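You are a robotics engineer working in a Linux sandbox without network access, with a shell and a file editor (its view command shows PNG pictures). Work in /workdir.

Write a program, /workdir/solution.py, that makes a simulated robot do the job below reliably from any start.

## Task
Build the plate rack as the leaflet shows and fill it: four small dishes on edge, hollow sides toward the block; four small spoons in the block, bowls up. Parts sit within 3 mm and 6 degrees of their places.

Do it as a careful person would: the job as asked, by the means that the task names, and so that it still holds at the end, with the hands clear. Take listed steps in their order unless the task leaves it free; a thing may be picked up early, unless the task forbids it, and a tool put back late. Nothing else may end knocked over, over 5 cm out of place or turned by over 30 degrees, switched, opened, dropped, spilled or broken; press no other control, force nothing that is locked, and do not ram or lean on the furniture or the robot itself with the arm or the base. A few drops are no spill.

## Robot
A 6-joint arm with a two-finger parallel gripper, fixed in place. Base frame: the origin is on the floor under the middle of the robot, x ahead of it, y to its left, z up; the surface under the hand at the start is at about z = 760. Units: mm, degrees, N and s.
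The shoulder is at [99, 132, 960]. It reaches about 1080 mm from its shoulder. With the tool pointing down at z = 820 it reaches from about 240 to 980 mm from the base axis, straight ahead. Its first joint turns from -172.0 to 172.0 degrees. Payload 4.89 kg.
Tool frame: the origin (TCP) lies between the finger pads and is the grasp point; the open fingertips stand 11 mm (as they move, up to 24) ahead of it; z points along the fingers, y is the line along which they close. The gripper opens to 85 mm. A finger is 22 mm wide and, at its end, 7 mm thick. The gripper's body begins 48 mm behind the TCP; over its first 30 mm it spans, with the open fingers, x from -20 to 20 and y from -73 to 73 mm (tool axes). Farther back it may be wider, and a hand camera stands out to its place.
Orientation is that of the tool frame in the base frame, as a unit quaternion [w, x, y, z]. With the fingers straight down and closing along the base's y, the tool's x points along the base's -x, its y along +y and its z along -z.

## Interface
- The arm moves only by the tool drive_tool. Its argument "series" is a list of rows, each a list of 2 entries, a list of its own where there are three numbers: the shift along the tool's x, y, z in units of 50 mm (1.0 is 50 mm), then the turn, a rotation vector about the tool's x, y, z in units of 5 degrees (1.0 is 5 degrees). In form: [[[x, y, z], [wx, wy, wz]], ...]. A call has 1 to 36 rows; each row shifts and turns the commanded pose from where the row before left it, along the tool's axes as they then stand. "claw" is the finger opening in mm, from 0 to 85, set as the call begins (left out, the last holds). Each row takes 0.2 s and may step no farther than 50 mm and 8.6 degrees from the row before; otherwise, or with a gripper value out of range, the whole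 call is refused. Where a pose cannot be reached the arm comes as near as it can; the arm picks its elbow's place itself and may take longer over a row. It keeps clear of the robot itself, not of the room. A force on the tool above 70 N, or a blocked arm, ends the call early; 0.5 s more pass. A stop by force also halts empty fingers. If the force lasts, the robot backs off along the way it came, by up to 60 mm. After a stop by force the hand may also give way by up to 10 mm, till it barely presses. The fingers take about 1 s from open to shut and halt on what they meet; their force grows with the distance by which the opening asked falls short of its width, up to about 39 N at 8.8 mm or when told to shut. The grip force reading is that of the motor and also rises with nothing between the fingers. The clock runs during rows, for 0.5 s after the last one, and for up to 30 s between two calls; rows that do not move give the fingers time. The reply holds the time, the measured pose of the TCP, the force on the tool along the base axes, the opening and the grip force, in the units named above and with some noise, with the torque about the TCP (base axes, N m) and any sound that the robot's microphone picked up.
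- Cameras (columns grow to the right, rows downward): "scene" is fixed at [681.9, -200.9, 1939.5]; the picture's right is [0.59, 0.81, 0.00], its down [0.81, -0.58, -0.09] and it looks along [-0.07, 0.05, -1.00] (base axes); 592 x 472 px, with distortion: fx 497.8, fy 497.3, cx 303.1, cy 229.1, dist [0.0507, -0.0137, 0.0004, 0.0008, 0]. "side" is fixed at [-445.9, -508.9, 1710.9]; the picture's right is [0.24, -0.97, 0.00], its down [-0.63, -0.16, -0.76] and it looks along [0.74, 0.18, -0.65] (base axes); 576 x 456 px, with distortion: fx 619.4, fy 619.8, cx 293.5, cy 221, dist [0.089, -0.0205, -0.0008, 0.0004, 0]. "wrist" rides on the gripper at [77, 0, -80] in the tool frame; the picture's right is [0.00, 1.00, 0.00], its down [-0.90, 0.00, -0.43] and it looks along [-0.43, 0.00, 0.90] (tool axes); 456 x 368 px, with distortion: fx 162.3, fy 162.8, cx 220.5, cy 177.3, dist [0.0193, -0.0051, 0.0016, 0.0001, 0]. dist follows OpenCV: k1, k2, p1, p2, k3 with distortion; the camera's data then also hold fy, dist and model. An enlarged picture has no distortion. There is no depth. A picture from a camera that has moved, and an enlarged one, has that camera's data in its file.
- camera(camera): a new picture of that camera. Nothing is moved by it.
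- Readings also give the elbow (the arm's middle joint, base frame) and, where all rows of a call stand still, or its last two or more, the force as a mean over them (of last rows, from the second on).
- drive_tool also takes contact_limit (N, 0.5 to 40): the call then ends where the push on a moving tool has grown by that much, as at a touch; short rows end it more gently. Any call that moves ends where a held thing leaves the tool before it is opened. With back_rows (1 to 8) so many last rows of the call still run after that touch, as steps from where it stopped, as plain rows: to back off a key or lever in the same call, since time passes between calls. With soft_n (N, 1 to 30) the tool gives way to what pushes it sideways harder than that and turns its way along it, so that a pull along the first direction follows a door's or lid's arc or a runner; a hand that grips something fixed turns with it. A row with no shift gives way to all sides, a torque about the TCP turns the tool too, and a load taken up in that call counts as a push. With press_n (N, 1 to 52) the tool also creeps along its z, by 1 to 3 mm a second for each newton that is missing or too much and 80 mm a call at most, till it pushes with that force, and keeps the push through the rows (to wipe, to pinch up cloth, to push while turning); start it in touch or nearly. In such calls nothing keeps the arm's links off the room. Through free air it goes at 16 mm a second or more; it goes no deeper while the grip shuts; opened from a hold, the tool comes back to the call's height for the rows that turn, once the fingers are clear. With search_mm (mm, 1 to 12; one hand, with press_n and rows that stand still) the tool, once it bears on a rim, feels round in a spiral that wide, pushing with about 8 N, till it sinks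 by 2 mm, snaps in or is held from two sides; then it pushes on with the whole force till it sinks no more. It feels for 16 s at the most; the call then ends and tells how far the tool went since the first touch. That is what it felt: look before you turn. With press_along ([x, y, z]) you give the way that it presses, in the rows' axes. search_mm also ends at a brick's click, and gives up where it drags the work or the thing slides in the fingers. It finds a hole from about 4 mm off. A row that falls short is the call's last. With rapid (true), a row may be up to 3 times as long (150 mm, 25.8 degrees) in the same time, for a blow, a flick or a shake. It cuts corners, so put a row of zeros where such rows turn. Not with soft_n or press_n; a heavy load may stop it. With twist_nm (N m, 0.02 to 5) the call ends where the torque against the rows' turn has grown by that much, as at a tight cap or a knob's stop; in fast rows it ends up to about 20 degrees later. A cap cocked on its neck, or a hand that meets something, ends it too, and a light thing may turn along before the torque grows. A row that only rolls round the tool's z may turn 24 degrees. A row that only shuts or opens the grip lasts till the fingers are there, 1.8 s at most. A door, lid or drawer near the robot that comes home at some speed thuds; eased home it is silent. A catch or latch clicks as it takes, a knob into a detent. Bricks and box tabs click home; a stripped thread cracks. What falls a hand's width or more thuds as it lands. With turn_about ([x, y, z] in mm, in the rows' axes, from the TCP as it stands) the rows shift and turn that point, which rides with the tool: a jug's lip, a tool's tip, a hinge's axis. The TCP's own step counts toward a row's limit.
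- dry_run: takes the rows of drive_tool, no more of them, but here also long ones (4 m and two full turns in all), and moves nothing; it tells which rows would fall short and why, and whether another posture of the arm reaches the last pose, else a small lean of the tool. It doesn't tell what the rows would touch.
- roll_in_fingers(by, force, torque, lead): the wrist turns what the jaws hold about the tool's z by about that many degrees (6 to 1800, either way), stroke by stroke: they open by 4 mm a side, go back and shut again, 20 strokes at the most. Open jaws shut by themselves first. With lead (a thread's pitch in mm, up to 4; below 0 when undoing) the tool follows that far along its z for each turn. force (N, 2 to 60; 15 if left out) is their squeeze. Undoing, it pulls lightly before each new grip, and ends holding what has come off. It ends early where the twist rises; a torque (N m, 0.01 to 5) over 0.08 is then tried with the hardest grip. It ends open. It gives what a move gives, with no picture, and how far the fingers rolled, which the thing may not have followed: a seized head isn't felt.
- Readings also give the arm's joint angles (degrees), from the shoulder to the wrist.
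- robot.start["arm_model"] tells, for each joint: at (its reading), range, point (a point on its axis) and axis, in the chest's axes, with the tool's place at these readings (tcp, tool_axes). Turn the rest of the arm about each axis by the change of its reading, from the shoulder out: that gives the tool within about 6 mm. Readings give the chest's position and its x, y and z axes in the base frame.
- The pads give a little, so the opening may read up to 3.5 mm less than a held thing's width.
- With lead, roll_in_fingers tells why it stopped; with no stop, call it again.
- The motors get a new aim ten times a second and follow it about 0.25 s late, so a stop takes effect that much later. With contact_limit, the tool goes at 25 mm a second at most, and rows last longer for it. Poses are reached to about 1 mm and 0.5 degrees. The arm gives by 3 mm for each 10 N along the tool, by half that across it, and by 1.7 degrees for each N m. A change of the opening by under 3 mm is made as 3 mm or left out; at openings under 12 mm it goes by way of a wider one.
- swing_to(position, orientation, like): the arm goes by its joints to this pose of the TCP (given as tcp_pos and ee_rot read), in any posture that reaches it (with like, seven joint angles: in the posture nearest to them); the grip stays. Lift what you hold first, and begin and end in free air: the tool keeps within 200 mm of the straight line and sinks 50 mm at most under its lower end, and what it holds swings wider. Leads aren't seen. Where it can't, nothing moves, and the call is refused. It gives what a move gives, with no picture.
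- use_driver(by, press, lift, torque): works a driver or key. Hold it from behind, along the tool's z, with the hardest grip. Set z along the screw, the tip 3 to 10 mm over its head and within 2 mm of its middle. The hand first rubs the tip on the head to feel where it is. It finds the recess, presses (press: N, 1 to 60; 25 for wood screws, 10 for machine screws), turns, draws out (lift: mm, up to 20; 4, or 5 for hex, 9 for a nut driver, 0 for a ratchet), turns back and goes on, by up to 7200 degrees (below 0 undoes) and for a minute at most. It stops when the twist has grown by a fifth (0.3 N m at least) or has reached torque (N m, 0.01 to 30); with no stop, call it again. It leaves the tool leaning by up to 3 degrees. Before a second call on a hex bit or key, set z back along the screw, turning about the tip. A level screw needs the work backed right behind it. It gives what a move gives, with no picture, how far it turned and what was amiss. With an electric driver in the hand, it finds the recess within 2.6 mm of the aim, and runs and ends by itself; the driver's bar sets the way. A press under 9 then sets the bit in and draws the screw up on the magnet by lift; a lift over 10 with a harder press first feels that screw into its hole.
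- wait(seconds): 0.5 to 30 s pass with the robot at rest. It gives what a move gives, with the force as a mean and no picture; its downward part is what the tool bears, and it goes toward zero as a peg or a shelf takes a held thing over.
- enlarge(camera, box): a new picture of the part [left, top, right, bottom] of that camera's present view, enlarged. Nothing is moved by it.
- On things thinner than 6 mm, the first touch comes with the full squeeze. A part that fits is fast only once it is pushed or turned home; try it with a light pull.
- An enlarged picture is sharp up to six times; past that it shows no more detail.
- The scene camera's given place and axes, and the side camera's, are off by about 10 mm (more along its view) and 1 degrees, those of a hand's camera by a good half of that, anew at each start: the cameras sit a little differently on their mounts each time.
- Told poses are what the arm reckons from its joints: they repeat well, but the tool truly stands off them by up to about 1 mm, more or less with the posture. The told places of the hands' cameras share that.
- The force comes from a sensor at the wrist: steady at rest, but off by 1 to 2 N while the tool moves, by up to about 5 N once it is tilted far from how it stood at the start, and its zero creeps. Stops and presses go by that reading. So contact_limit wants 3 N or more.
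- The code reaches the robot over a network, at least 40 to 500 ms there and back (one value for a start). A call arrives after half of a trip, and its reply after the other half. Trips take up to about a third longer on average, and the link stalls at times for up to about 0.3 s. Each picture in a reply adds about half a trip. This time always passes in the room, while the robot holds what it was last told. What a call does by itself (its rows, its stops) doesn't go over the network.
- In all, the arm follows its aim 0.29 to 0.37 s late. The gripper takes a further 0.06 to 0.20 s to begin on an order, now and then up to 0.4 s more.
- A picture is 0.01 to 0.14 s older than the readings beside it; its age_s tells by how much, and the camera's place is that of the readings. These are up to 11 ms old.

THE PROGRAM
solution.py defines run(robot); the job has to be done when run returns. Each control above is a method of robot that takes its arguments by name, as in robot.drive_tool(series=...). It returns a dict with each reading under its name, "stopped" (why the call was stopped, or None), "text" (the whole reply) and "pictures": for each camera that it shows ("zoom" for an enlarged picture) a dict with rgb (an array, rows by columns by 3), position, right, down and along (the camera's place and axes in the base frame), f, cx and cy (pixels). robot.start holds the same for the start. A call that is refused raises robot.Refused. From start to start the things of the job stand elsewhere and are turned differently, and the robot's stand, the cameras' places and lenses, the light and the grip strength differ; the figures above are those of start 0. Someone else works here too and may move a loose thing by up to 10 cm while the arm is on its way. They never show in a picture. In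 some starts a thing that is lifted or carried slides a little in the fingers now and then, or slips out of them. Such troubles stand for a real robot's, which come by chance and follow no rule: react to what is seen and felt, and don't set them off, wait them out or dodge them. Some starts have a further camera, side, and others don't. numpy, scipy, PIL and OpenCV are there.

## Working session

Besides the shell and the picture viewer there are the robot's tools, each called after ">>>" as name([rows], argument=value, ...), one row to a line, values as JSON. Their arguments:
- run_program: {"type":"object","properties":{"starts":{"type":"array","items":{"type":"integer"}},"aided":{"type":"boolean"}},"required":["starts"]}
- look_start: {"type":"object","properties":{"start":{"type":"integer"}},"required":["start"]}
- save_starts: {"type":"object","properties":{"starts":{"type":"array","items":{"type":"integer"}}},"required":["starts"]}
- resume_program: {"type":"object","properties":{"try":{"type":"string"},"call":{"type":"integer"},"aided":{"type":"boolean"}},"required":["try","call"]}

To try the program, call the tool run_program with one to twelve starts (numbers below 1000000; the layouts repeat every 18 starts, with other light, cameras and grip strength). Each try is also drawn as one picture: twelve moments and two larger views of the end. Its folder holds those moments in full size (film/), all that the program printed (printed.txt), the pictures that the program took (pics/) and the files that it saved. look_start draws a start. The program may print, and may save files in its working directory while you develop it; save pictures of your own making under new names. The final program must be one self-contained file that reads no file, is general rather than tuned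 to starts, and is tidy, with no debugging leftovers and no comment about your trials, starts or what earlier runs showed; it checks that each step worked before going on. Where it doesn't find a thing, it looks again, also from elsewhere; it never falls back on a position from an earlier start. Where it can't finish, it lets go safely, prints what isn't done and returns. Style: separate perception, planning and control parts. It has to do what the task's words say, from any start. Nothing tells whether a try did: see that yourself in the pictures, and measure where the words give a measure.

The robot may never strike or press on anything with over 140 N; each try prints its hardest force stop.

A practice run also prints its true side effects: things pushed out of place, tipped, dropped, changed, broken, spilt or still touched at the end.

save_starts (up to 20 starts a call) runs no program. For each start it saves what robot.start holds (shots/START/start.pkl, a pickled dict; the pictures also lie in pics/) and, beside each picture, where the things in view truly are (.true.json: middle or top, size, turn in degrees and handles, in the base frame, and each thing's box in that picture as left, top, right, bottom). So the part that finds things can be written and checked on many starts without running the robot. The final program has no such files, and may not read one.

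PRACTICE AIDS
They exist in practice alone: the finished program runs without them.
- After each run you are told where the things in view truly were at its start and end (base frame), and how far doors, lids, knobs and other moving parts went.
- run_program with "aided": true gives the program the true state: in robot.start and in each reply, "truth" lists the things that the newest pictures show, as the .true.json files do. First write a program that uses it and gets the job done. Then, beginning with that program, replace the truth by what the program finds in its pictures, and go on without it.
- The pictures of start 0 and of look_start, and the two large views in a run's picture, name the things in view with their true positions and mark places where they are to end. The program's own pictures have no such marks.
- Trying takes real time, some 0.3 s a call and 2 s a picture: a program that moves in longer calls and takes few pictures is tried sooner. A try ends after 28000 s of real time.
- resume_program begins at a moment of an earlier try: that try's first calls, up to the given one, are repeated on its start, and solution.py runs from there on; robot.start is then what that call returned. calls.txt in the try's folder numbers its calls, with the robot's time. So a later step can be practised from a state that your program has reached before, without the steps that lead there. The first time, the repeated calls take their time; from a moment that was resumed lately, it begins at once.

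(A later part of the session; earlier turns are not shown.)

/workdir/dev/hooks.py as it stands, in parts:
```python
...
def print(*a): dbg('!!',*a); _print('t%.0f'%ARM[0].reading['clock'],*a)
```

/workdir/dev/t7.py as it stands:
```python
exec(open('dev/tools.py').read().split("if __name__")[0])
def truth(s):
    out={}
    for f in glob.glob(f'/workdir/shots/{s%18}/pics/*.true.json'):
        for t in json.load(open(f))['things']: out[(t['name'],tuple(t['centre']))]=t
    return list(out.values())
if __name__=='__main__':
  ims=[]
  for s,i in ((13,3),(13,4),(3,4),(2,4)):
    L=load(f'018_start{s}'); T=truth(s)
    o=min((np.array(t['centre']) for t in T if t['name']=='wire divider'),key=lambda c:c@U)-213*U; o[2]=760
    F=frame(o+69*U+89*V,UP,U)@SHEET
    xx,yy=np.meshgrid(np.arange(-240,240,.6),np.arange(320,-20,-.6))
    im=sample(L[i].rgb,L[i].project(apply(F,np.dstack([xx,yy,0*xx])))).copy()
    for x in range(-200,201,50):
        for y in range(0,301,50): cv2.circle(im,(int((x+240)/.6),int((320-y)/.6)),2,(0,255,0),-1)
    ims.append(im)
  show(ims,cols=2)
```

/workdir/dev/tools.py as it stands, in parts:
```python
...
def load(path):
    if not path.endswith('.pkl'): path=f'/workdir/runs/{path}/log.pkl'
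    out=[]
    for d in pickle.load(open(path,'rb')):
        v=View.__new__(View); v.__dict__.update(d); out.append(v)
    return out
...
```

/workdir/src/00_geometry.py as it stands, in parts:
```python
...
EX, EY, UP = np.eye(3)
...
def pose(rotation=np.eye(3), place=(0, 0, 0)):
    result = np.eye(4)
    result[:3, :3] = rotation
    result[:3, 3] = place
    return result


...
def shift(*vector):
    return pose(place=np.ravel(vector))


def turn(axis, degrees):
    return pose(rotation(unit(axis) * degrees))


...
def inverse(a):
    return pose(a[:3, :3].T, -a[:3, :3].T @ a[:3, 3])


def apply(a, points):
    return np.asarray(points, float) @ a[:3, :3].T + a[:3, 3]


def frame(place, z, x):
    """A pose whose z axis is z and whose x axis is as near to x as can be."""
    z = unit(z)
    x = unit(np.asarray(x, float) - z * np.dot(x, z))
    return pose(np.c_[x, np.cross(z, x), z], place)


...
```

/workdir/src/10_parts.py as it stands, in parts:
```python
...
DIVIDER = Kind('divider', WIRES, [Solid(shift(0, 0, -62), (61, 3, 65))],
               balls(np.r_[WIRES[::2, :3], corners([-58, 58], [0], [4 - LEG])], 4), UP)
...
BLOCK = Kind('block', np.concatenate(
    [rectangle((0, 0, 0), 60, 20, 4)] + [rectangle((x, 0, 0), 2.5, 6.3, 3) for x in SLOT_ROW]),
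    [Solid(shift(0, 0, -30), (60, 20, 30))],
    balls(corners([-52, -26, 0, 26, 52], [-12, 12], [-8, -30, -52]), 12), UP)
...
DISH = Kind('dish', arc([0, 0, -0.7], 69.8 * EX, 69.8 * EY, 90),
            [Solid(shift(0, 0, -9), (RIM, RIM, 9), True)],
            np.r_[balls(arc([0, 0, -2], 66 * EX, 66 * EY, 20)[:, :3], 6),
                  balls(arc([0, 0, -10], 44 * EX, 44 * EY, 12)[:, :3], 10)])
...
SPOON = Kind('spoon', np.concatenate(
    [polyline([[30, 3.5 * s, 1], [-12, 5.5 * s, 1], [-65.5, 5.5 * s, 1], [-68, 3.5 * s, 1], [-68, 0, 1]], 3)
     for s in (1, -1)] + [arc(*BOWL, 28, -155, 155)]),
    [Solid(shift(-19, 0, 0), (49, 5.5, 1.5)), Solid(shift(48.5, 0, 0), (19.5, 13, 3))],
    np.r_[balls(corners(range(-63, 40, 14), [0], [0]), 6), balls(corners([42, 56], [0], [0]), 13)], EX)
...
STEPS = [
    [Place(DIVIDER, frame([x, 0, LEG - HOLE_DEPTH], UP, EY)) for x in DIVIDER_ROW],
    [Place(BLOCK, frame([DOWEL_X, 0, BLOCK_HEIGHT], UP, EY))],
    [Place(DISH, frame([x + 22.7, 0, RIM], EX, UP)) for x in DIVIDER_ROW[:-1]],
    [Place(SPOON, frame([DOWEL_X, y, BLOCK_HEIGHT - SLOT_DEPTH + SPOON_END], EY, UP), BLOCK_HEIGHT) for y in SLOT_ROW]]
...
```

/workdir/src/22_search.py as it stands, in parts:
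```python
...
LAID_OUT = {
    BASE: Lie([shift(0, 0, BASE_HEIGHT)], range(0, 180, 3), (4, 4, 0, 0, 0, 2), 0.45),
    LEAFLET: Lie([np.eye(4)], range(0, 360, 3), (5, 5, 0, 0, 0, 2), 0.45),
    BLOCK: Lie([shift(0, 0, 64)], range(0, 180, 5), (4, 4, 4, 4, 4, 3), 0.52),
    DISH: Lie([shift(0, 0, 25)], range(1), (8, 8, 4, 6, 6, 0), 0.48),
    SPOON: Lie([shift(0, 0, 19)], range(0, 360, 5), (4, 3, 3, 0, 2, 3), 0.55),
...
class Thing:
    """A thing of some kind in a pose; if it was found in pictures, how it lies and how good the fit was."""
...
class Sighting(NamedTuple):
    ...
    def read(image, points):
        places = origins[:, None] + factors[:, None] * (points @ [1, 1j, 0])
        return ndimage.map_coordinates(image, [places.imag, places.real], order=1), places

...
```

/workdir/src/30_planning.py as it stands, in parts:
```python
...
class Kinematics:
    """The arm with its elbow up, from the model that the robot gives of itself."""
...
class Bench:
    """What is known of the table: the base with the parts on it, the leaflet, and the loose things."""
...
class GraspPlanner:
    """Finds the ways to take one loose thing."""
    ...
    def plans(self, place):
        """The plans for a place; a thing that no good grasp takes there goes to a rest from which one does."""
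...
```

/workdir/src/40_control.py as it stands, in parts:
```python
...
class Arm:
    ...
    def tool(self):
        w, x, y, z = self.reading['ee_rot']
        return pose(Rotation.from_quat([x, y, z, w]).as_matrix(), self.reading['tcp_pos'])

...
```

```bash
cd /workdir; cat > dev/t29.py <<'EOF'
exec(open('dev/t7.py').read().split('if __name__==')[0])
def bench_of(s):
    T=truth(s); b=Bench(); K=Kinematics(pickle.load(open(f'/workdir/shots/{s%18}/start.pkl','rb')))
    get=lambda n:[t for t in T if t['name']==n]
    yaw=lambda t:t.get('turn',t.get('yaw'))
    o=min((np.array(t['centre']) for t in get('wire divider')),key=lambda c:c@U)-213*U; o[2]=760
    t=get('plate rack base')[0]; b.base=shift(*t['centre'][:2],780)@turn(UP,yaw(t)); b.leaflet=frame(o+57*U+86*V,UP,U)
    L=[Thing(DIVIDER,frame([*t['centre'][:2],893],UP,V),LAID_OUT[DIVIDER]) for t in get('wire divider')]
    L+=[Thing(DISH,shift(*t['centre'][:2],t['centre'][2]+9),LAID_OUT[DISH]) for t in get('small steel dish')]
    L+=[Thing(BLOCK,shift(*t['centre'][:2],t['centre'][2]+30)@turn(UP,yaw(t)+90),LAID_OUT[BLOCK]) for t in get('spoon block')]
    L+=[Thing(SPOON,frame(t['centre'],UP,V),LAID_OUT[SPOON]) for t in get('small steel spoon')]
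    b.loose=L; b.row+=[apply(inverse(b.leaflet),t.pose[:3,3])[0] for t in L]
    return K,b,o
if __name__=='__main__':
  print(truth(0)[0])
  rng=np.random.default_rng(1)
  for s in range(0,18,2):
    K,b,o=bench_of(s); n=rng.integers(0,5)
    D=sorted([t for t in b.loose if t.kind is DIVIDER],key=lambda t:t.pose[:3,3]@U)
    for p,t in zip(STEPS[0][:n],D): b.built[p]=p.pose; b.loose.remove(t)
    t=D[n]; place=STEPS[0][n]; t0=time.time(); P=GraspPlanner(K,b,t).plans(place); line_='%d n%d standing %.0f %.1fs |'%(s,n,P[0].merit,time.time()-t0)
    for name,w in (('on base',b.base@shift(130,0,3)@turn(UP,90)@turn(EX,90)),('table',shift(o+200*U-150*V+3*UP)@turn(UP,rng.uniform(0,360))@turn(EX,90))):
        t.pose=w; t0=time.time(); P=GraspPlanner(K,b,t).plans(place)
        line_+=' %s %d %s %.1fs |'%(name,len(P),P and ('%.0f'%P[0].merit,P[0].direct,P[0].goal[:2,3].round().tolist(),P[0].grasp.tool[:3,3].round().tolist()),time.time()-t0)
    print(line_)
EOF
python3 dev/t29.py
```

```text
{'name': 'plate rack base', 'centre': [606.0, -216.0, 776.0], 'size': [300.0, 150.0, 32.0], 'yaw': -131.0, 'tilt': 0, 'foot_top_z': [760.0, 792.0], 'box': [213, 206, 346, 284]}
0 n2 standing 17 0.1s | on base 133 ('3', False, [183.0, 0.0], [0.0, 16.0, 0.0]) 3.2s | table 25 ('5', False, [183.0, 0.0], [0.0, 16.0, -78.0]) 2.4s |
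2 n2 standing 16 0.1s | on base 143 ('3', False, [183.0, 0.0], [0.0, 16.0, 0.0]) 3.6s | table 24 ('3', False, [0.0, -108.0], [0.0, 16.0, -78.0]) 2.9s |
4 n4 standing 19 0.2s | on base 45 ('3', False, [183.0, 0.0], [0.0, 16.0, 0.0]) 1.0s | table 3 ('6', False, [183.0, 0.0], [0.0, 16.0, 0.0]) 0.5s |
6 n4 standing 19 0.2s | on base 23 ('-3', True, [-5.0, 0.0], [0.0, 16.0, 0.0]) 0.5s | table 6 ('-4', True, [-5.0, 0.0], [28.0, 16.0, 0.0]) 0.1s |
8 n1 standing 17 0.2s | on base 98 ('-0', False, [0.0, -97.0], [0.0, 16.0, 0.0]) 2.3s | table 27 ('8', False, [-35.0, -108.0], [28.0, 16.0, 0.0]) 1.5s |
10 n4 standing 19 0.2s | on base 23 ('-3', True, [-5.0, 0.0], [0.0, 16.0, 0.0]) 0.4s | table 6 ('9', True, [-5.0, 0.0], [0.0, 16.0, 0.0]) 0.1s |
12 n0 standing 24 0.2s | on base 46 ('-3', True, [-125.0, 0.0], [0.0, 16.0, 0.0]) 0.5s | table 5 ('-15', False, [0.0, -108.0], [-28.0, 16.0, 0.0]) 8.1s |
14 n0 standing 22 0.2s | on base 139 ('-0', False, [-35.0, -97.0], [0.0, 16.0, 0.0]) 6.3s | table 0 [] 5.6s |
16 n4 standing 19 0.2s | on base 21 ('-5', True, [-5.0, 0.0], [0.0, 16.0, 0.0]) 0.4s | table 10 ('5', False, [183.0, 0.0], [-28.0, 16.0, 0.0]) 1.4s |
```

>>> run_program(starts=[19,21,23,24])

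```text
start 19: the program ran to its end; ended at 964 s after 642 calls; force stops 0; side effects: none; picture: runs/029_start19/film.png
truly, at the start (base frame, mm): plate rack base middle [533.0, -216.0, 776.0], turned -138.0 degrees; wire divider middle [394.0, -384.0, 833.0], turned -135.0 degrees; wire divider middle [371.0, -407.0, 833.0], turned -135.0 degrees; wire divider middle [348.0, -430.0, 833.0], turned -135.0 degrees; wire divider middle [326.0, -452.0, 833.0], turned -135.0 degrees; wire divider middle [303.0, -475.0, 833.0], turned -135.0 degrees; small steel dish middle [800.0, 118.0, 777.0], turned 54.0 degrees; small steel dish middle [702.0, -15.0, 777.0], turned 54.0 degrees; small steel dish middle [995.0, 7.0, 777.0], turned 132.0 degrees; small steel dish middle [836.0, -114.0, 777.0], turned 54.0 degrees; spoon block middle [267.0, -337.0, 798.0], turned -45.0 degrees; small steel spoon middle [247.0, -464.0, 778.0], turned -135.0 degrees; small steel spoon middle [225.0, -487.0, 778.0], turned -135.0 degrees; small steel spoon middle [202.0, -509.0, 778.0], turned -135.0 degrees; small steel spoon middle [180.0, -532.0, 778.0], turned -135.0 degrees; plate rack leaflet middle [625.0, -414.0, 893.0], turned -135.0 degrees
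truly, at the end (base frame, mm): plate rack base middle [544.0, -229.0, 776.0], turned -140.0 degrees; wire divider middle [640.0, -149.0, 831.0], turned 40.0 degrees; wire divider middle [617.0, -168.0, 831.0], turned -140.0 degrees; wire divider middle [592.0, -189.0, 831.0], turned -140.0 degrees; wire divider middle [570.0, -207.0, 831.0], turned -140.0 degrees; wire divider middle [548.0, -226.0, 831.0], turned -140.0 degrees; small steel dish middle [800.0, 118.0, 777.0], turned 54.0 degrees; small steel dish middle [702.0, -15.0, 777.0], turned 54.0 degrees; small steel dish middle [995.0, 7.0, 777.0], turned 132.0 degrees; small steel dish middle [836.0, -114.0, 777.0], turned 54.0 degrees; spoon block middle [267.0, -337.0, 798.0], turned -45.0 degrees; small steel spoon middle [247.0, -464.0, 778.0], turned -135.0 degrees; small steel spoon middle [225.0, -487.0, 778.0], turned -135.0 degrees; small steel spoon middle [202.0, -509.0, 778.0], turned -135.0 degrees; small steel spoon middle [180.0, -532.0, 778.0], turned -135.0 degrees; plate rack leaflet middle [628.0, -416.0, 893.0], turned -136.0 degrees
t155 DROP made at [ 407. -370.  949.]
t155 Divider: the arm was stopped: the held thing left the tool (made).
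t273 DROP made at [ 556. -218.  972.]
t273 Divider: the arm was stopped: the held thing left the tool (made).
t398 DROP made at [ 622. -100.  945.]
t398 Divider: the arm was stopped: the held thing left the tool (made).
t614 Divider: it does not go in.

start 21: the program ran to its end; ended at 1474 s after 1017 calls; force stops 0; side effects: none; picture: runs/029_start21/film.png
truly, at the start (base frame, mm): plate rack base middle [544.0, -233.0, 776.0], turned -135.0 degrees; wire divider middle [394.0, -384.0, 833.0], turned -135.0 degrees; wire divider middle [371.0, -407.0, 833.0], turned -135.0 degrees; wire divider middle [348.0, -429.0, 833.0], turned -135.0 degrees; wire divider middle [326.0, -452.0, 833.0], turned -135.0 degrees; wire divider middle [303.0, -475.0, 833.0], turned -135.0 degrees; small steel dish middle [811.0, 118.0, 777.0], turned 46.0 degrees; small steel dish middle [696.0, -1.0, 777.0], turned 46.0 degrees; small steel dish middle [986.0, -35.0, 777.0], turned -113.0 degrees; small steel dish middle [838.0, -145.0, 777.0], turned 53.0 degrees; spoon block middle [342.0, -253.0, 796.0], turned -66.0 degrees; small steel spoon middle [248.0, -464.0, 778.0], turned -135.0 degrees; small steel spoon middle [225.0, -487.0, 778.0], turned -135.0 degrees; small steel spoon middle [202.0, -509.0, 778.0], turned -135.0 degrees; small steel spoon middle [180.0, -532.0, 778.0], turned -135.0 degrees; small blue board middle [279.0, -442.0, 771.0], turned -135.0 degrees
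truly, at the end (base frame, mm): plate rack base middle [543.0, -233.0, 776.0], turned -134.0 degrees; wire divider middle [629.0, -145.0, 831.0], turned -134.0 degrees; wire divider middle [608.0, -167.0, 831.0], turned 46.0 degrees; wire divider middle [591.0, -184.0, 831.0], turned -134.0 degrees; wire divider middle [512.0, -219.0, 800.0], turned 71.0 degrees; wire divider middle [545.0, -230.0, 831.0], turned -134.0 degrees; small steel dish middle [811.0, 118.0, 777.0], turned 46.0 degrees; small steel dish middle [696.0, -1.0, 777.0], turned 46.0 degrees; small steel dish middle [986.0, -35.0, 777.0], turned -113.0 degrees; small steel dish middle [838.0, -145.0, 777.0], turned 53.0 degrees; spoon block middle [341.0, -253.0, 796.0], turned -66.0 degrees; small steel spoon middle [247.0, -464.0, 778.0], turned -135.0 degrees; small steel spoon middle [225.0, -487.0, 778.0], turned -135.0 degrees; small steel spoon middle [202.0, -509.0, 778.0], turned -135.0 degrees; small steel spoon middle [180.0, -532.0, 778.0], turned -135.0 degrees; plate rack leaflet middle [626.0, -413.0, 893.0], turned -135.0 degrees
t196 DROP made at [ 482. -299.  957.]
t196 Divider: the arm was stopped: the held thing left the tool (made).
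t313 DROP made at [ 511. -248.  860.]
t313 Divider: the arm was stopped: the held thing left the tool (made).
t428 Divider: it is not in the fingers as it should be.
t548 Divider: it is not in the fingers as it should be.
t659 Divider: it is not in the fingers as it should be.
t833 Divider: one is not where it was seen.
t1002 Divider: the arm was stopped: stopped in row 23: the held thing left the tool; the commanded pose is now the measured one.
t1150 Divider: no grasp takes it to its place.
t1212 Divider: no grasp takes it to its place.

start 23: the program did not end by itself; ended at 1445 s after 1030 calls; force stops 0; side effects: none; picture: runs/029_start23/film.png
truly, at the start (base frame, mm): plate rack base middle [643.0, -330.0, 776.0], turned -137.0 degrees; wire divider middle [500.0, -490.0, 833.0], turned -135.0 degrees; wire divider middle [477.0, -513.0, 833.0], turned -135.0 degrees; wire divider middle [454.0, -536.0, 833.0], turned -135.0 degrees; wire divider middle [432.0, -558.0, 833.0], turned -135.0 degrees; wire divider middle [409.0, -581.0, 833.0], turned -135.0 degrees; small steel dish middle [929.0, 10.0, 777.0], turned 46.0 degrees; small steel dish middle [814.0, -109.0, 777.0], turned 46.0 degrees; small steel dish middle [1048.0, -105.0, 777.0], turned 46.0 degrees; small steel dish middle [984.0, -290.0, 776.0], turned -141.0 degrees; spoon block middle [381.0, -417.0, 798.0], turned 162.0 degrees; small steel spoon middle [353.0, -570.0, 778.0], turned -135.0 degrees; small steel spoon middle [331.0, -593.0, 778.0], turned -135.0 degrees; small steel spoon middle [308.0, -615.0, 778.0], turned -135.0 degrees; small steel spoon middle [286.0, -638.0, 778.0], turned -135.0 degrees; small blue board middle [385.0, -548.0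, 771.0], turned -135.0 degrees
truly, at the end (base frame, mm): plate rack base middle [651.0, -332.0, 776.0], turned -136.0 degrees; wire divider middle [738.0, -247.0, 831.0], turned -136.0 degrees; wire divider middle [720.0, -265.0, 831.0], turned 44.0 degrees; wire divider middle [453.0, -537.0, 833.0], turned -135.0 degrees; wire divider middle [431.0, -559.0, 833.0], turned -135.0 degrees; wire divider middle [409.0, -581.0, 833.0], turned -135.0 degrees; small steel dish middle [929.0, 10.0, 777.0], turned 46.0 degrees; small steel dish middle [814.0, -109.0, 777.0], turned 46.0 degrees; small steel dish middle [1048.0, -105.0, 777.0], turned 46.0 degrees; small steel dish middle [984.0, -290.0, 776.0], turned -141.0 degrees; spoon block middle [381.0, -417.0, 798.0], turned 162.0 degrees; small steel spoon middle [353.0, -570.0, 778.0], turned -135.0 degrees; small steel spoon middle [331.0, -593.0, 778.0], turned -135.0 degrees; small steel spoon middle [308.0, -615.0, 778.0], turned -135.0 degrees; small steel spoon middle [286.0, -638.0, 778.0], turned -135.0 degrees; lid middle [314.0, -887.0, 997.0], turned 45.0 degrees
t249 DROP made at [ 524. -464.  955.]
t249 Divider: the arm was stopped: the held thing left the tool (made).
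t361 Divider: no way was found to lay it down.
t369 DROP made at [ 527. -489.  885.]
t390 Divider: no way was found to put it back.
t524 DROP made at [ 613. -334.  806.]
t596 Divider: the base has moved.
t695 Divider: one is not where it was seen.
t794 Divider: a divider has moved.
t893 Divider: a divider has moved.
t993 Divider: a divider has moved.
t1093 Divider: a divider has moved.
t1189 Divider: a divider has moved.
t1283 Divider: a divider has moved.
t1381 Divider: a divider has moved.

start 24: the program ran to its end; ended at 2254 s after 1202 calls; force stops 0; side effects: none; picture: runs/029_start24/film.png
truly, at the start (base frame, mm): plate rack base middle [509.0, -269.0, 776.0], turned -135.0 degrees; wire divider middle [358.0, -420.0, 833.0], turned -135.0 degrees; wire divider middle [336.0, -442.0, 833.0], turned -135.0 degrees; wire divider middle [313.0, -465.0, 833.0], turned -135.0 degrees; wire divider middle [290.0, -487.0, 833.0], turned -135.0 degrees; wire divider middle [268.0, -510.0, 833.0], turned -135.0 degrees; small steel dish middle [765.0, 74.0, 777.0], turned 45.0 degrees; small steel dish middle [648.0, -44.0, 777.0], turned 45.0 degrees; small steel dish middle [938.0, -47.0, 777.0], turned 80.0 degrees; small steel dish middle [798.0, -208.0, 777.0], turned -124.0 degrees; spoon block middle [344.0, -240.0, 790.0], turned 110.0 degrees; small steel spoon middle [212.0, -499.0, 778.0], turned -135.0 degrees; small steel spoon middle [190.0, -522.0, 778.0], turned -135.0 degrees; small steel spoon middle [167.0, -545.0, 778.0], turned -135.0 degrees; small steel spoon middle [144.0, -567.0, 778.0], turned -135.0 degrees; small blue board middle [244.0, -477.0, 771.0], turned -135.0 degrees
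truly, at the end (base frame, mm): plate rack base middle [513.0, -262.0, 776.0], turned -142.0 degrees; wire divider middle [611.0, -184.0, 831.0], turned 38.0 degrees; wire divider middle [588.0, -203.0, 831.0], turned -142.0 degrees; wire divider middle [566.0, -220.0, 831.0], turned -142.0 degrees; wire divider middle [543.0, -238.0, 831.0], turned -142.0 degrees; wire divider middle [517.0, -259.0, 831.0], turned -142.0 degrees; small steel dish middle [765.0, 74.0, 777.0], turned 45.0 degrees; small steel dish middle [644.0, -46.0, 777.0], turned 51.0 degrees; small steel dish middle [938.0, -47.0, 777.0], turned 80.0 degrees; small steel dish middle [798.0, -208.0, 777.0], turned -124.0 degrees; spoon block middle [346.0, -234.0, 790.0], turned 111.0 degrees; small steel spoon middle [233.0, -478.0, 778.0], turned -136.0 degrees; small steel spoon middle [210.0, -503.0, 778.0], turned -133.0 degrees; small steel spoon middle [188.0, -526.0, 778.0], turned -134.0 degrees; small steel spoon middle [166.0, -549.0, 778.0], turned -134.0 degrees; plate rack leaflet middle [590.0, -449.0, 893.0], turned -135.0 degrees
t194 DROP made at [ 503. -276.  931.]
t194 Divider: the arm was stopped: the held thing left the tool (made).
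t344 DROP made at [ 403. -319.  949.]
t344 Divider: the arm was stopped: the held thing left the tool (made).
t491 DROP made at [ 417. -342.  869.]
t491 Divider: the arm was stopped: the held thing left the tool (made).
t696 Divider: the arm was stopped: stopped in row 25: the held thing left the tool; the commanded pose is now the measured one.
t869 Divider: it has left the fingers.
t1011 Divider: it does not come up.
t1220 Divider: the base has moved.
t1462 Divider: the arm was stopped: stopped in row 6: the held thing left the tool; the commanded pose is now the measured one.
t1591 Divider: the fingers met something beside it.
t1981 Divider: it does not go in.
```

```bash
cd /workdir; ls; wc -l src/* dev/*.py; ls runs | tail -20
```

```text
dev
mont.py
pics
runs
shots
solution.py
src
start0
tab.py
   109 src/00_geometry.py
   193 src/10_parts.py
    27 src/15_hand.py
   171 src/20_perception.py
   223 src/22_search.py
   384 src/30_planning.py
   154 src/40_control.py
   190 src/50_scout.py
   208 src/60_build.py
    74 dev/ba.py
    54 dev/body10.py
    27 dev/body11.py
    38 dev/e1.py
    80 dev/e10.py
    53 dev/e11.py
    12 dev/e12.py
     9 dev/e13.py
     5 dev/e14.py
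    28 dev/e15.py
    36 dev/e2.py
    14 dev/e3.py
    19 dev/e4.py
    45 dev/e5.py
    55 dev/e6.py
    45 dev/e7.py
    76 dev/e8.py
    38 dev/e9.py
     4 dev/embed.py
    30 dev/feas.py
   104 dev/fit.py
    26 dev/head.py
   137 dev/hooks.py
    85 dev/kin.py
    56 dev/lib0.py
   126 dev/lib1.py
     1 dev/none.py
    16 dev/ortho.py
     6 dev/resume.py
     7 dev/t1.py
     8 dev/t10.py
    12 dev/t11.py
    11 dev/t12.py
     4 dev/t13.py
     8 dev/t14.py
    15 dev/t15.py
    10 dev/t16.py
    15 dev/t17.py
    10 dev/t18.py
     7 dev/t19.py
    11 dev/t2.py
    14 dev/t20.py
     8 dev/t21.py
    17 dev/t22.py
    16 dev/t23.py
    11 dev/t24.py
     9 dev/t25.py
     6 dev/t26.py
    13 dev/t27.py
     7 dev/t28.py
    25 dev/t29.py
    28 dev/t3.py
     9 dev/t4.py
    32 dev/t5.py
     8 dev/t6.py
    18 dev/t7.py
    14 dev/t8.py
    13 dev/t9.py
    28 dev/tools.py
     2 dev/x1.py
  3354 total
023_start3
023_start9
024_start3
025_start9
026_start0
026_start1
026_start12
026_start2
026_start4
026_start9
027_start18
027_start20
027_start22
027_start27
028_start18
028_start22
029_start19
029_start21
029_start23
029_start24
```

```bash
cd /workdir; cat src/00_geometry.py src/10_parts.py src/15_hand.py
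```

```text
"""Builds the plate rack of the leaflet and fills it with four dishes and four spoons.

Lengths are in mm, angles in degrees, forces in N.  A pose is a 4 x 4 matrix; without
further words it is given in the robot's base frame.
"""
import itertools
from functools import cached_property
from typing import Callable, NamedTuple

import cv2
import numpy as np
from scipy import fft, ndimage
from scipy.optimize import least_squares
from scipy.spatial.distance import cdist
from scipy.spatial.transform import Rotation

TABLE, BOARD = 760, 8   # the height of the table, and that of the boards which may lie on it

# ----------------------------------------------------------------------------------------
# Geometry
# ----------------------------------------------------------------------------------------

EX, EY, UP = np.eye(3)


def unit(vector):
    vector = np.asarray(vector, float)
    return vector / np.linalg.norm(vector, axis=-1, keepdims=True)


def pose(rotation=np.eye(3), place=(0, 0, 0)):
    result = np.eye(4)
    result[:3, :3] = rotation
    result[:3, 3] = place
    return result


def rotation(vector):
    """The matrix of a rotation vector in degrees."""
    return cv2.Rodrigues(np.radians(np.asarray(vector, float)))[0]


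def rotation_vector(matrix):
    return Rotation.from_matrix(matrix[:3, :3]).as_rotvec(degrees=True)


def shift(*vector):
    return pose(place=np.ravel(vector))


def turn(axis, degrees):
    return pose(rotation(unit(axis) * degrees))


def nudge(six):
    """The pose of three shifts and a rotation vector."""
    return pose(rotation(six[3:]), six[:3])


def inverse(a):
    return pose(a[:3, :3].T, -a[:3, :3].T @ a[:3, 3])


def apply(a, points):
    return np.asarray(points, float) @ a[:3, :3].T + a[:3, 3]


def frame(place, z, x):
    """A pose whose z axis is z and whose x axis is as near to x as can be."""
    z = unit(z)
    x = unit(np.asarray(x, float) - z * np.dot(x, z))
    return pose(np.c_[x, np.cross(z, x), z], place)


def heading(degrees):
    return np.array([np.cos(np.radians(degrees)), np.sin(np.radians(degrees)), 0.0])


def bearing(vector):
    return np.degrees(np.arctan2(vector[1], vector[0]))


def level(vector):
    return unit([vector[0], vector[1], 0.0])


def angle_between(a, b):
    return np.degrees(np.arccos(np.clip(np.dot(unit(a), unit(b)), -1, 1)))


def apart(a, b):
    """The distance and the angle between two poses."""
    return np.linalg.norm(a[:3, 3] - b[:3, 3]), np.linalg.norm(rotation_vector(inverse(a) @ b))


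def blend(a, b, share):
    spin = rotation_vector(inverse(a) @ b)
    return pose(a[:3, :3] @ rotation(spin * share), a[:3, 3] + share * (b[:3, 3] - a[:3, 3]))


def corners(*ranges):
    return np.array(list(itertools.product(*ranges)), float)


def line(a, b, step, spin):
    """Poses from a to b that are at most this step and this turn apart."""
    distance, angle = apart(a, b)
    count = int(max(1, np.ceil(distance / step), np.ceil(angle / spin)))
    return [blend(a, b, (i + 1) / count) for i in range(count)]


# ----------------------------------------------------------------------------------------
# The parts: their outlines, their bulk and their places on the rack
# ----------------------------------------------------------------------------------------
# An outline has one row for each spot on an edge: place, direction, and a wire's radius.


def polyline(points, step, radius=0.0, closed=False):
    points, rows = np.asarray(points, float), []
    for a, b in zip(points, np.roll(points, -1, 0) if closed else points[1:]):
        count = max(1, round(np.linalg.norm(b - a) / step))
        rows += [np.r_[a + (b - a) * (i + 0.5) / count, unit(b - a), radius] for i in range(count)]
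    return np.array(rows)


def arc(centre, first, second, count, begin=0, end=360, radius=0.0):
    """Part of the ellipse with the half axes first and second."""
    angles = np.radians(begin + (np.arange(count) + 0.5) / count * (end - begin))[:, None]
    cos, sin = np.cos(angles), np.sin(angles)
    return np.c_[centre + cos * first + sin * second, unit(cos * second - sin * first), np.full(count, radius)]


def rectangle(centre, half_x, half_y, step):
    signs = np.array([[-1, -1, 0], [1, -1, 0], [1, 1, 0], [-1, 1, 0]])
    return polyline(centre + signs * [half_x, half_y, 0], step, closed=True)


def moved_outline(a, rows):
    return np.c_[apply(a, rows[:, :3]), rows[:, 3:6] @ a[:3, :3].T, rows[:, 6]]


def balls(points, radius):
    return np.c_[points, np.full(len(points), float(radius))]


def beads(a, b, count, radius):
    return balls(np.linspace(a, b, count), radius)


def moved_balls(a, spheres):
    return np.c_[apply(a, spheres[:, :3]), spheres[:, 3]]


class Solid(NamedTuple):
    """A box, or a cylinder about z if it is a disc."""
    pose: np.ndarray
    half: tuple
    disc: bool = False


def distances(spheres, solids):
    """How far each ball is from the nearest solid."""
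    if not solids:
        return np.full(len(spheres), np.inf)
    poses = np.array([solid.pose for solid in solids])
    half = np.array([solid.half for solid in solids], float)
    discs = np.array([solid.disc for solid in solids])
    local = np.abs((spheres[:, :3] - poses[:, None, :3, 3]) @ poses[:, :3, :3])
    local[discs, :, 0] = np.hypot(local[discs, :, 0], local[discs, :, 1])
    local[discs, :, 1] = 0
    beyond = local - half[:, None]
    gaps = np.linalg.norm(np.maximum(beyond, 0), axis=2) + np.minimum(beyond.max(2), 0)
    return gaps.min(0) - spheres[:, 3]


class Kind:
    """A kind of thing: its outline, solids for when it stands, and balls for when it is carried."""

    def __init__(self, name, outline, solids, spheres=None, twin=None):
        self.name, self.outline, self.solids, self.balls = name, outline, solids, spheres
        self.twins = [np.eye(4)] if twin is None else [np.eye(4), turn(twin, 180)]
        self.middle = (outline[:, :3].min(0) + outline[:, :3].max(0)) / 2
        self.normal = np.linalg.svd(outline[:, :3] - outline[:, :3].mean(0), full_matrices=False)[2][2]

    def hull(self, where, margin=0.0):
        """The corners of a box round a thing of this kind."""
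        points = self.outline[:, :3]
        return apply(where, corners(*zip(points.min(0) - margin, points.max(0) + margin)))

    def bulk(self, where):
        return [solid._replace(pose=where @ solid.pose) for solid in self.solids]

    def lowest(self, where):
        return min(solid.pose[2, 3] - np.abs(solid.pose[2, :3]) @ solid.half for solid in self.bulk(where))


# The base: origin in the middle of its top, x toward the dowels.
BASE_HEIGHT, HOLE_Y, HOLE_RADIUS, HOLE_DEPTH = 20, 58, 3.2, 14
DOWEL_X, DOWEL_Y, DOWEL_HEIGHT = 90, 35, 12
DIVIDER_ROW = (-125, -95, -65, -35, -5)
HOLES = corners(DIVIDER_ROW, [-HOLE_Y, HOLE_Y], [0])
BASE = Kind('base', rectangle((0, 0, 0), 150, 75, 7), [Solid(shift(0, 0, -10), (150, 75, 10))]
            + [Solid(shift(DOWEL_X, y, 6), (4, 4, 6), True) for y in (-DOWEL_Y, DOWEL_Y)], twin=UP)


def base_silhouette(eye):
    """The base's outline from an eye given in its axes: where a side shows, its lower edge."""
    rows = BASE.outline.copy()
    rows[((eye - rows[:, :3]) * np.cross(rows[:, 3:6], UP)).sum(1) > 0, 2] -= BASE_HEIGHT
    return rows


# A divider: origin in the middle of its top bar, x along the bar, legs down.
WIRE, LEG, CROSSBAR = 2.8, 127, 78
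WIRES = np.r_[
    polyline([[-48, 0, 0], [48, 0, 0]], 5, WIRE),
    polyline([[-54, 0, -CROSSBAR], [54, 0, -CROSSBAR]], 6, WIRE),
    polyline([[-58, 0, -11], [-58, 0, 5 - LEG]], 6, WIRE),
    polyline([[58, 0, -11], [58, 0, 5 - LEG]], 6, WIRE),
    arc([48, 0, -10], 10 * EX, 10 * UP, 3, 0, 90, WIRE),
    arc([-48, 0, -10], 10 * EX, 10 * UP, 3, 90, 180, WIRE)]
DIVIDER = Kind('divider', WIRES, [Solid(shift(0, 0, -62), (61, 3, 65))],
               balls(np.r_[WIRES[::2, :3], corners([-58, 58], [0], [4 - LEG])], 4), UP)
SOCKETS = Solid(shift(0, 0, -118), (70, 18, 10))

# The block: origin in the middle of its top, x along its row of slots.
BLOCK_HEIGHT, BLOCK_WIDTH, SLOT_DEPTH = 60, 40, 44
SLOT_ROW = (-45, -15, 15, 45)
BLOCK = Kind('block', np.concatenate(
    [rectangle((0, 0, 0), 60, 20, 4)] + [rectangle((x, 0, 0), 2.5, 6.3, 3) for x in SLOT_ROW]),
    [Solid(shift(0, 0, -30), (60, 20, 30))],
    balls(corners([-52, -26, 0, 26, 52], [-12, 12], [-8, -30, -52]), 12), UP)

# A dish: origin in the middle of its rim, z out of the hollow.
RIM, BRIM, FLOOR, DISH_HEIGHT = 70.5, 58.5, 51, 18
DISH = Kind('dish', arc([0, 0, -0.7], 69.8 * EX, 69.8 * EY, 90),
            [Solid(shift(0, 0, -9), (RIM, RIM, 9), True)],
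            np.r_[balls(arc([0, 0, -2], 66 * EX, 66 * EY, 20)[:, :3], 6),
                  balls(arc([0, 0, -10], 44 * EX, 44 * EY, 12)[:, :3], 10)])


def dish_profile(eye):
    """What shows of a dish from an eye in its rim's plane, given in its axes: its wall's sides and its floor."""
    facing, half = bearing(eye), np.degrees(np.arccos(BRIM / np.hypot(*eye[:2])))
    walls = [polyline([BRIM * heading(degrees) - 1.5 * UP, FLOOR * heading(degrees) - DISH_HEIGHT * UP], 1.5)[1:-1]
             for degrees in (facing - half, facing + half)]
    return np.concatenate(walls + [arc(-DISH_HEIGHT * UP, FLOOR * EX, FLOOR * EY, 24, facing - half + 12, facing + half - 12)])


# A spoon: origin in its middle, x toward the bowl, z across its flat.
SPOON_END, HANDLE_WIDTH, BOWL = 68, 11, ([47.7, 0, 1.1], 20.4 * EX, 13.1 * EY)
SPOON = Kind('spoon', np.concatenate(
    [polyline([[30, 3.5 * s, 1], [-12, 5.5 * s, 1], [-65.5, 5.5 * s, 1], [-68, 3.5 * s, 1], [-68, 0, 1]], 3)
     for s in (1, -1)] + [arc(*BOWL, 28, -155, 155)]),
    [Solid(shift(-19, 0, 0), (49, 5.5, 1.5)), Solid(shift(48.5, 0, 0), (19.5, 13, 3))],
    np.r_[balls(corners(range(-63, 40, 14), [0], [0]), 6), balls(corners([42, 56], [0], [0]), 13)], EX)

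# What shows of a spoon between the fingers: the handle's two ends and the shoulders of the bowl.
HELD_SPOON = np.concatenate(
    [polyline(np.multiply(points, [1, side, 1]), step) for side in (1, -1) for points, step in (
        ([[-36, 5.5, 1], [-65.5, 5.5, 1]], 2), ([[-68, 3.5, 1], [-68, 0, 1]], 0.8),
        ([[10, 4.45, 1], [26, 3.7, 1]], 2), ([[30, 2.5, 1], [30, 0, 1]], 0.8))]
    + [arc(*BOWL, 4, *ends) for ends in ((143, 160), (-160, -143))])

# The leaflet on its stand: origin in the middle of its foot, x to its right, y toward its back.
# Its outline is the boldest of its print: the base in the plan view and in the six pictures.
SHEET, LEAFLET_HEIGHT = turn(EX, 60), 266
PICTURED_BASES = ((-138.5, 171, 1), (-38, 150.5, 1), (63, 158, 1), (163.5, 149.5, 1), (-139, 25, 1), (-7.5, 19, 1.5))
LEAFLET = Kind('leaflet', moved_outline(SHEET, np.concatenate(
    [rectangle((126, 70.3, 0), 25.8, 51.6, 6)]
    + [polyline([x, y, 0] + size * np.array([[-57.7, 33, 0], [0, 0, 0], [33.5, 14.2, 0]]), 6)
       for x, y, size in PICTURED_BASES])),
    [Solid(SHEET @ shift(0, 154, -3), (214, 154, 6)), Solid(shift(0, 170, 110), (210, 40, 110))])


class Place:
    """Where on the base the leaflet wants a part, and the height below which it is hidden there."""

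    def __init__(self, kind, where, sunk=0):
        self.kind, self.pose, self.sunk = kind, where, sunk


# The leaflet's steps, in their order.
STEPS = [
    [Place(DIVIDER, frame([x, 0, LEG - HOLE_DEPTH], UP, EY)) for x in DIVIDER_ROW],
    [Place(BLOCK, frame([DOWEL_X, 0, BLOCK_HEIGHT], UP, EY))],
    [Place(DISH, frame([x + 22.7, 0, RIM], EX, UP)) for x in DIVIDER_ROW[:-1]],
    [Place(SPOON, frame([DOWEL_X, y, BLOCK_HEIGHT - SLOT_DEPTH + SPOON_END], EY, UP), BLOCK_HEIGHT) for y in SLOT_ROW]]


def above(height, where, rows):
    """The rows of an outline that lie above a height when it has that pose."""
    return rows[apply(where, rows[:, :3])[:, 2] > height]


def rack_outline(built, eye):
    """What shows well of the rack from an eye given in the base's axes: base, free holes and block."""
    parts = [base_silhouette(eye)]
    for place in STEPS[0]:
        if place not in built:
            parts += [arc([place.pose[0, 3], y, 0], HOLE_RADIUS * EX, HOLE_RADIUS * EY, 8) for y in (-HOLE_Y, HOLE_Y)]
    return np.concatenate(parts + [moved_outline(built[place], BLOCK.outline) for place in STEPS[1] if place in built])


# ----------------------------------------------------------------------------------------
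# The hand, in the tool's axes
# ----------------------------------------------------------------------------------------

FINGER_WIDTH, FINGER_THICKNESS = 22, 7
TOOL_DOWN = pose(np.diag([-1.0, 1.0, -1.0]))
HAND_CAMERA = frame([77, 0, -80], [-0.4305, 0, 0.9026], EY)
PALM = np.r_[beads([0, 0, -262], [0, 0, -92], 8, 43),
             beads([0, -48, -66], [0, 48, -66], 7, 23),
             beads([0, -22, -38], [0, 22, -38], 3, 17),
             beads([45, 0, -118], [80, 0, -92], 2, 32)]


def fingertip(opening):
    """How far the fingertips stand ahead of the tool's origin: they swing on links."""
    return np.sqrt(57.5 ** 2 - (opening / 2 - 5.6) ** 2) - 32.9


def fingers(opening):
    return balls(corners([-5, 5], [-opening / 2 - 5, opening / 2 + 5], fingertip(opening) - np.arange(8, 50, 12)), 8.5)


def finger_corners(opening):
    outside = opening / 2 + FINGER_THICKNESS
    return corners([-FINGER_WIDTH / 2, FINGER_WIDTH / 2], [-outside, outside], [fingertip(opening)])
```

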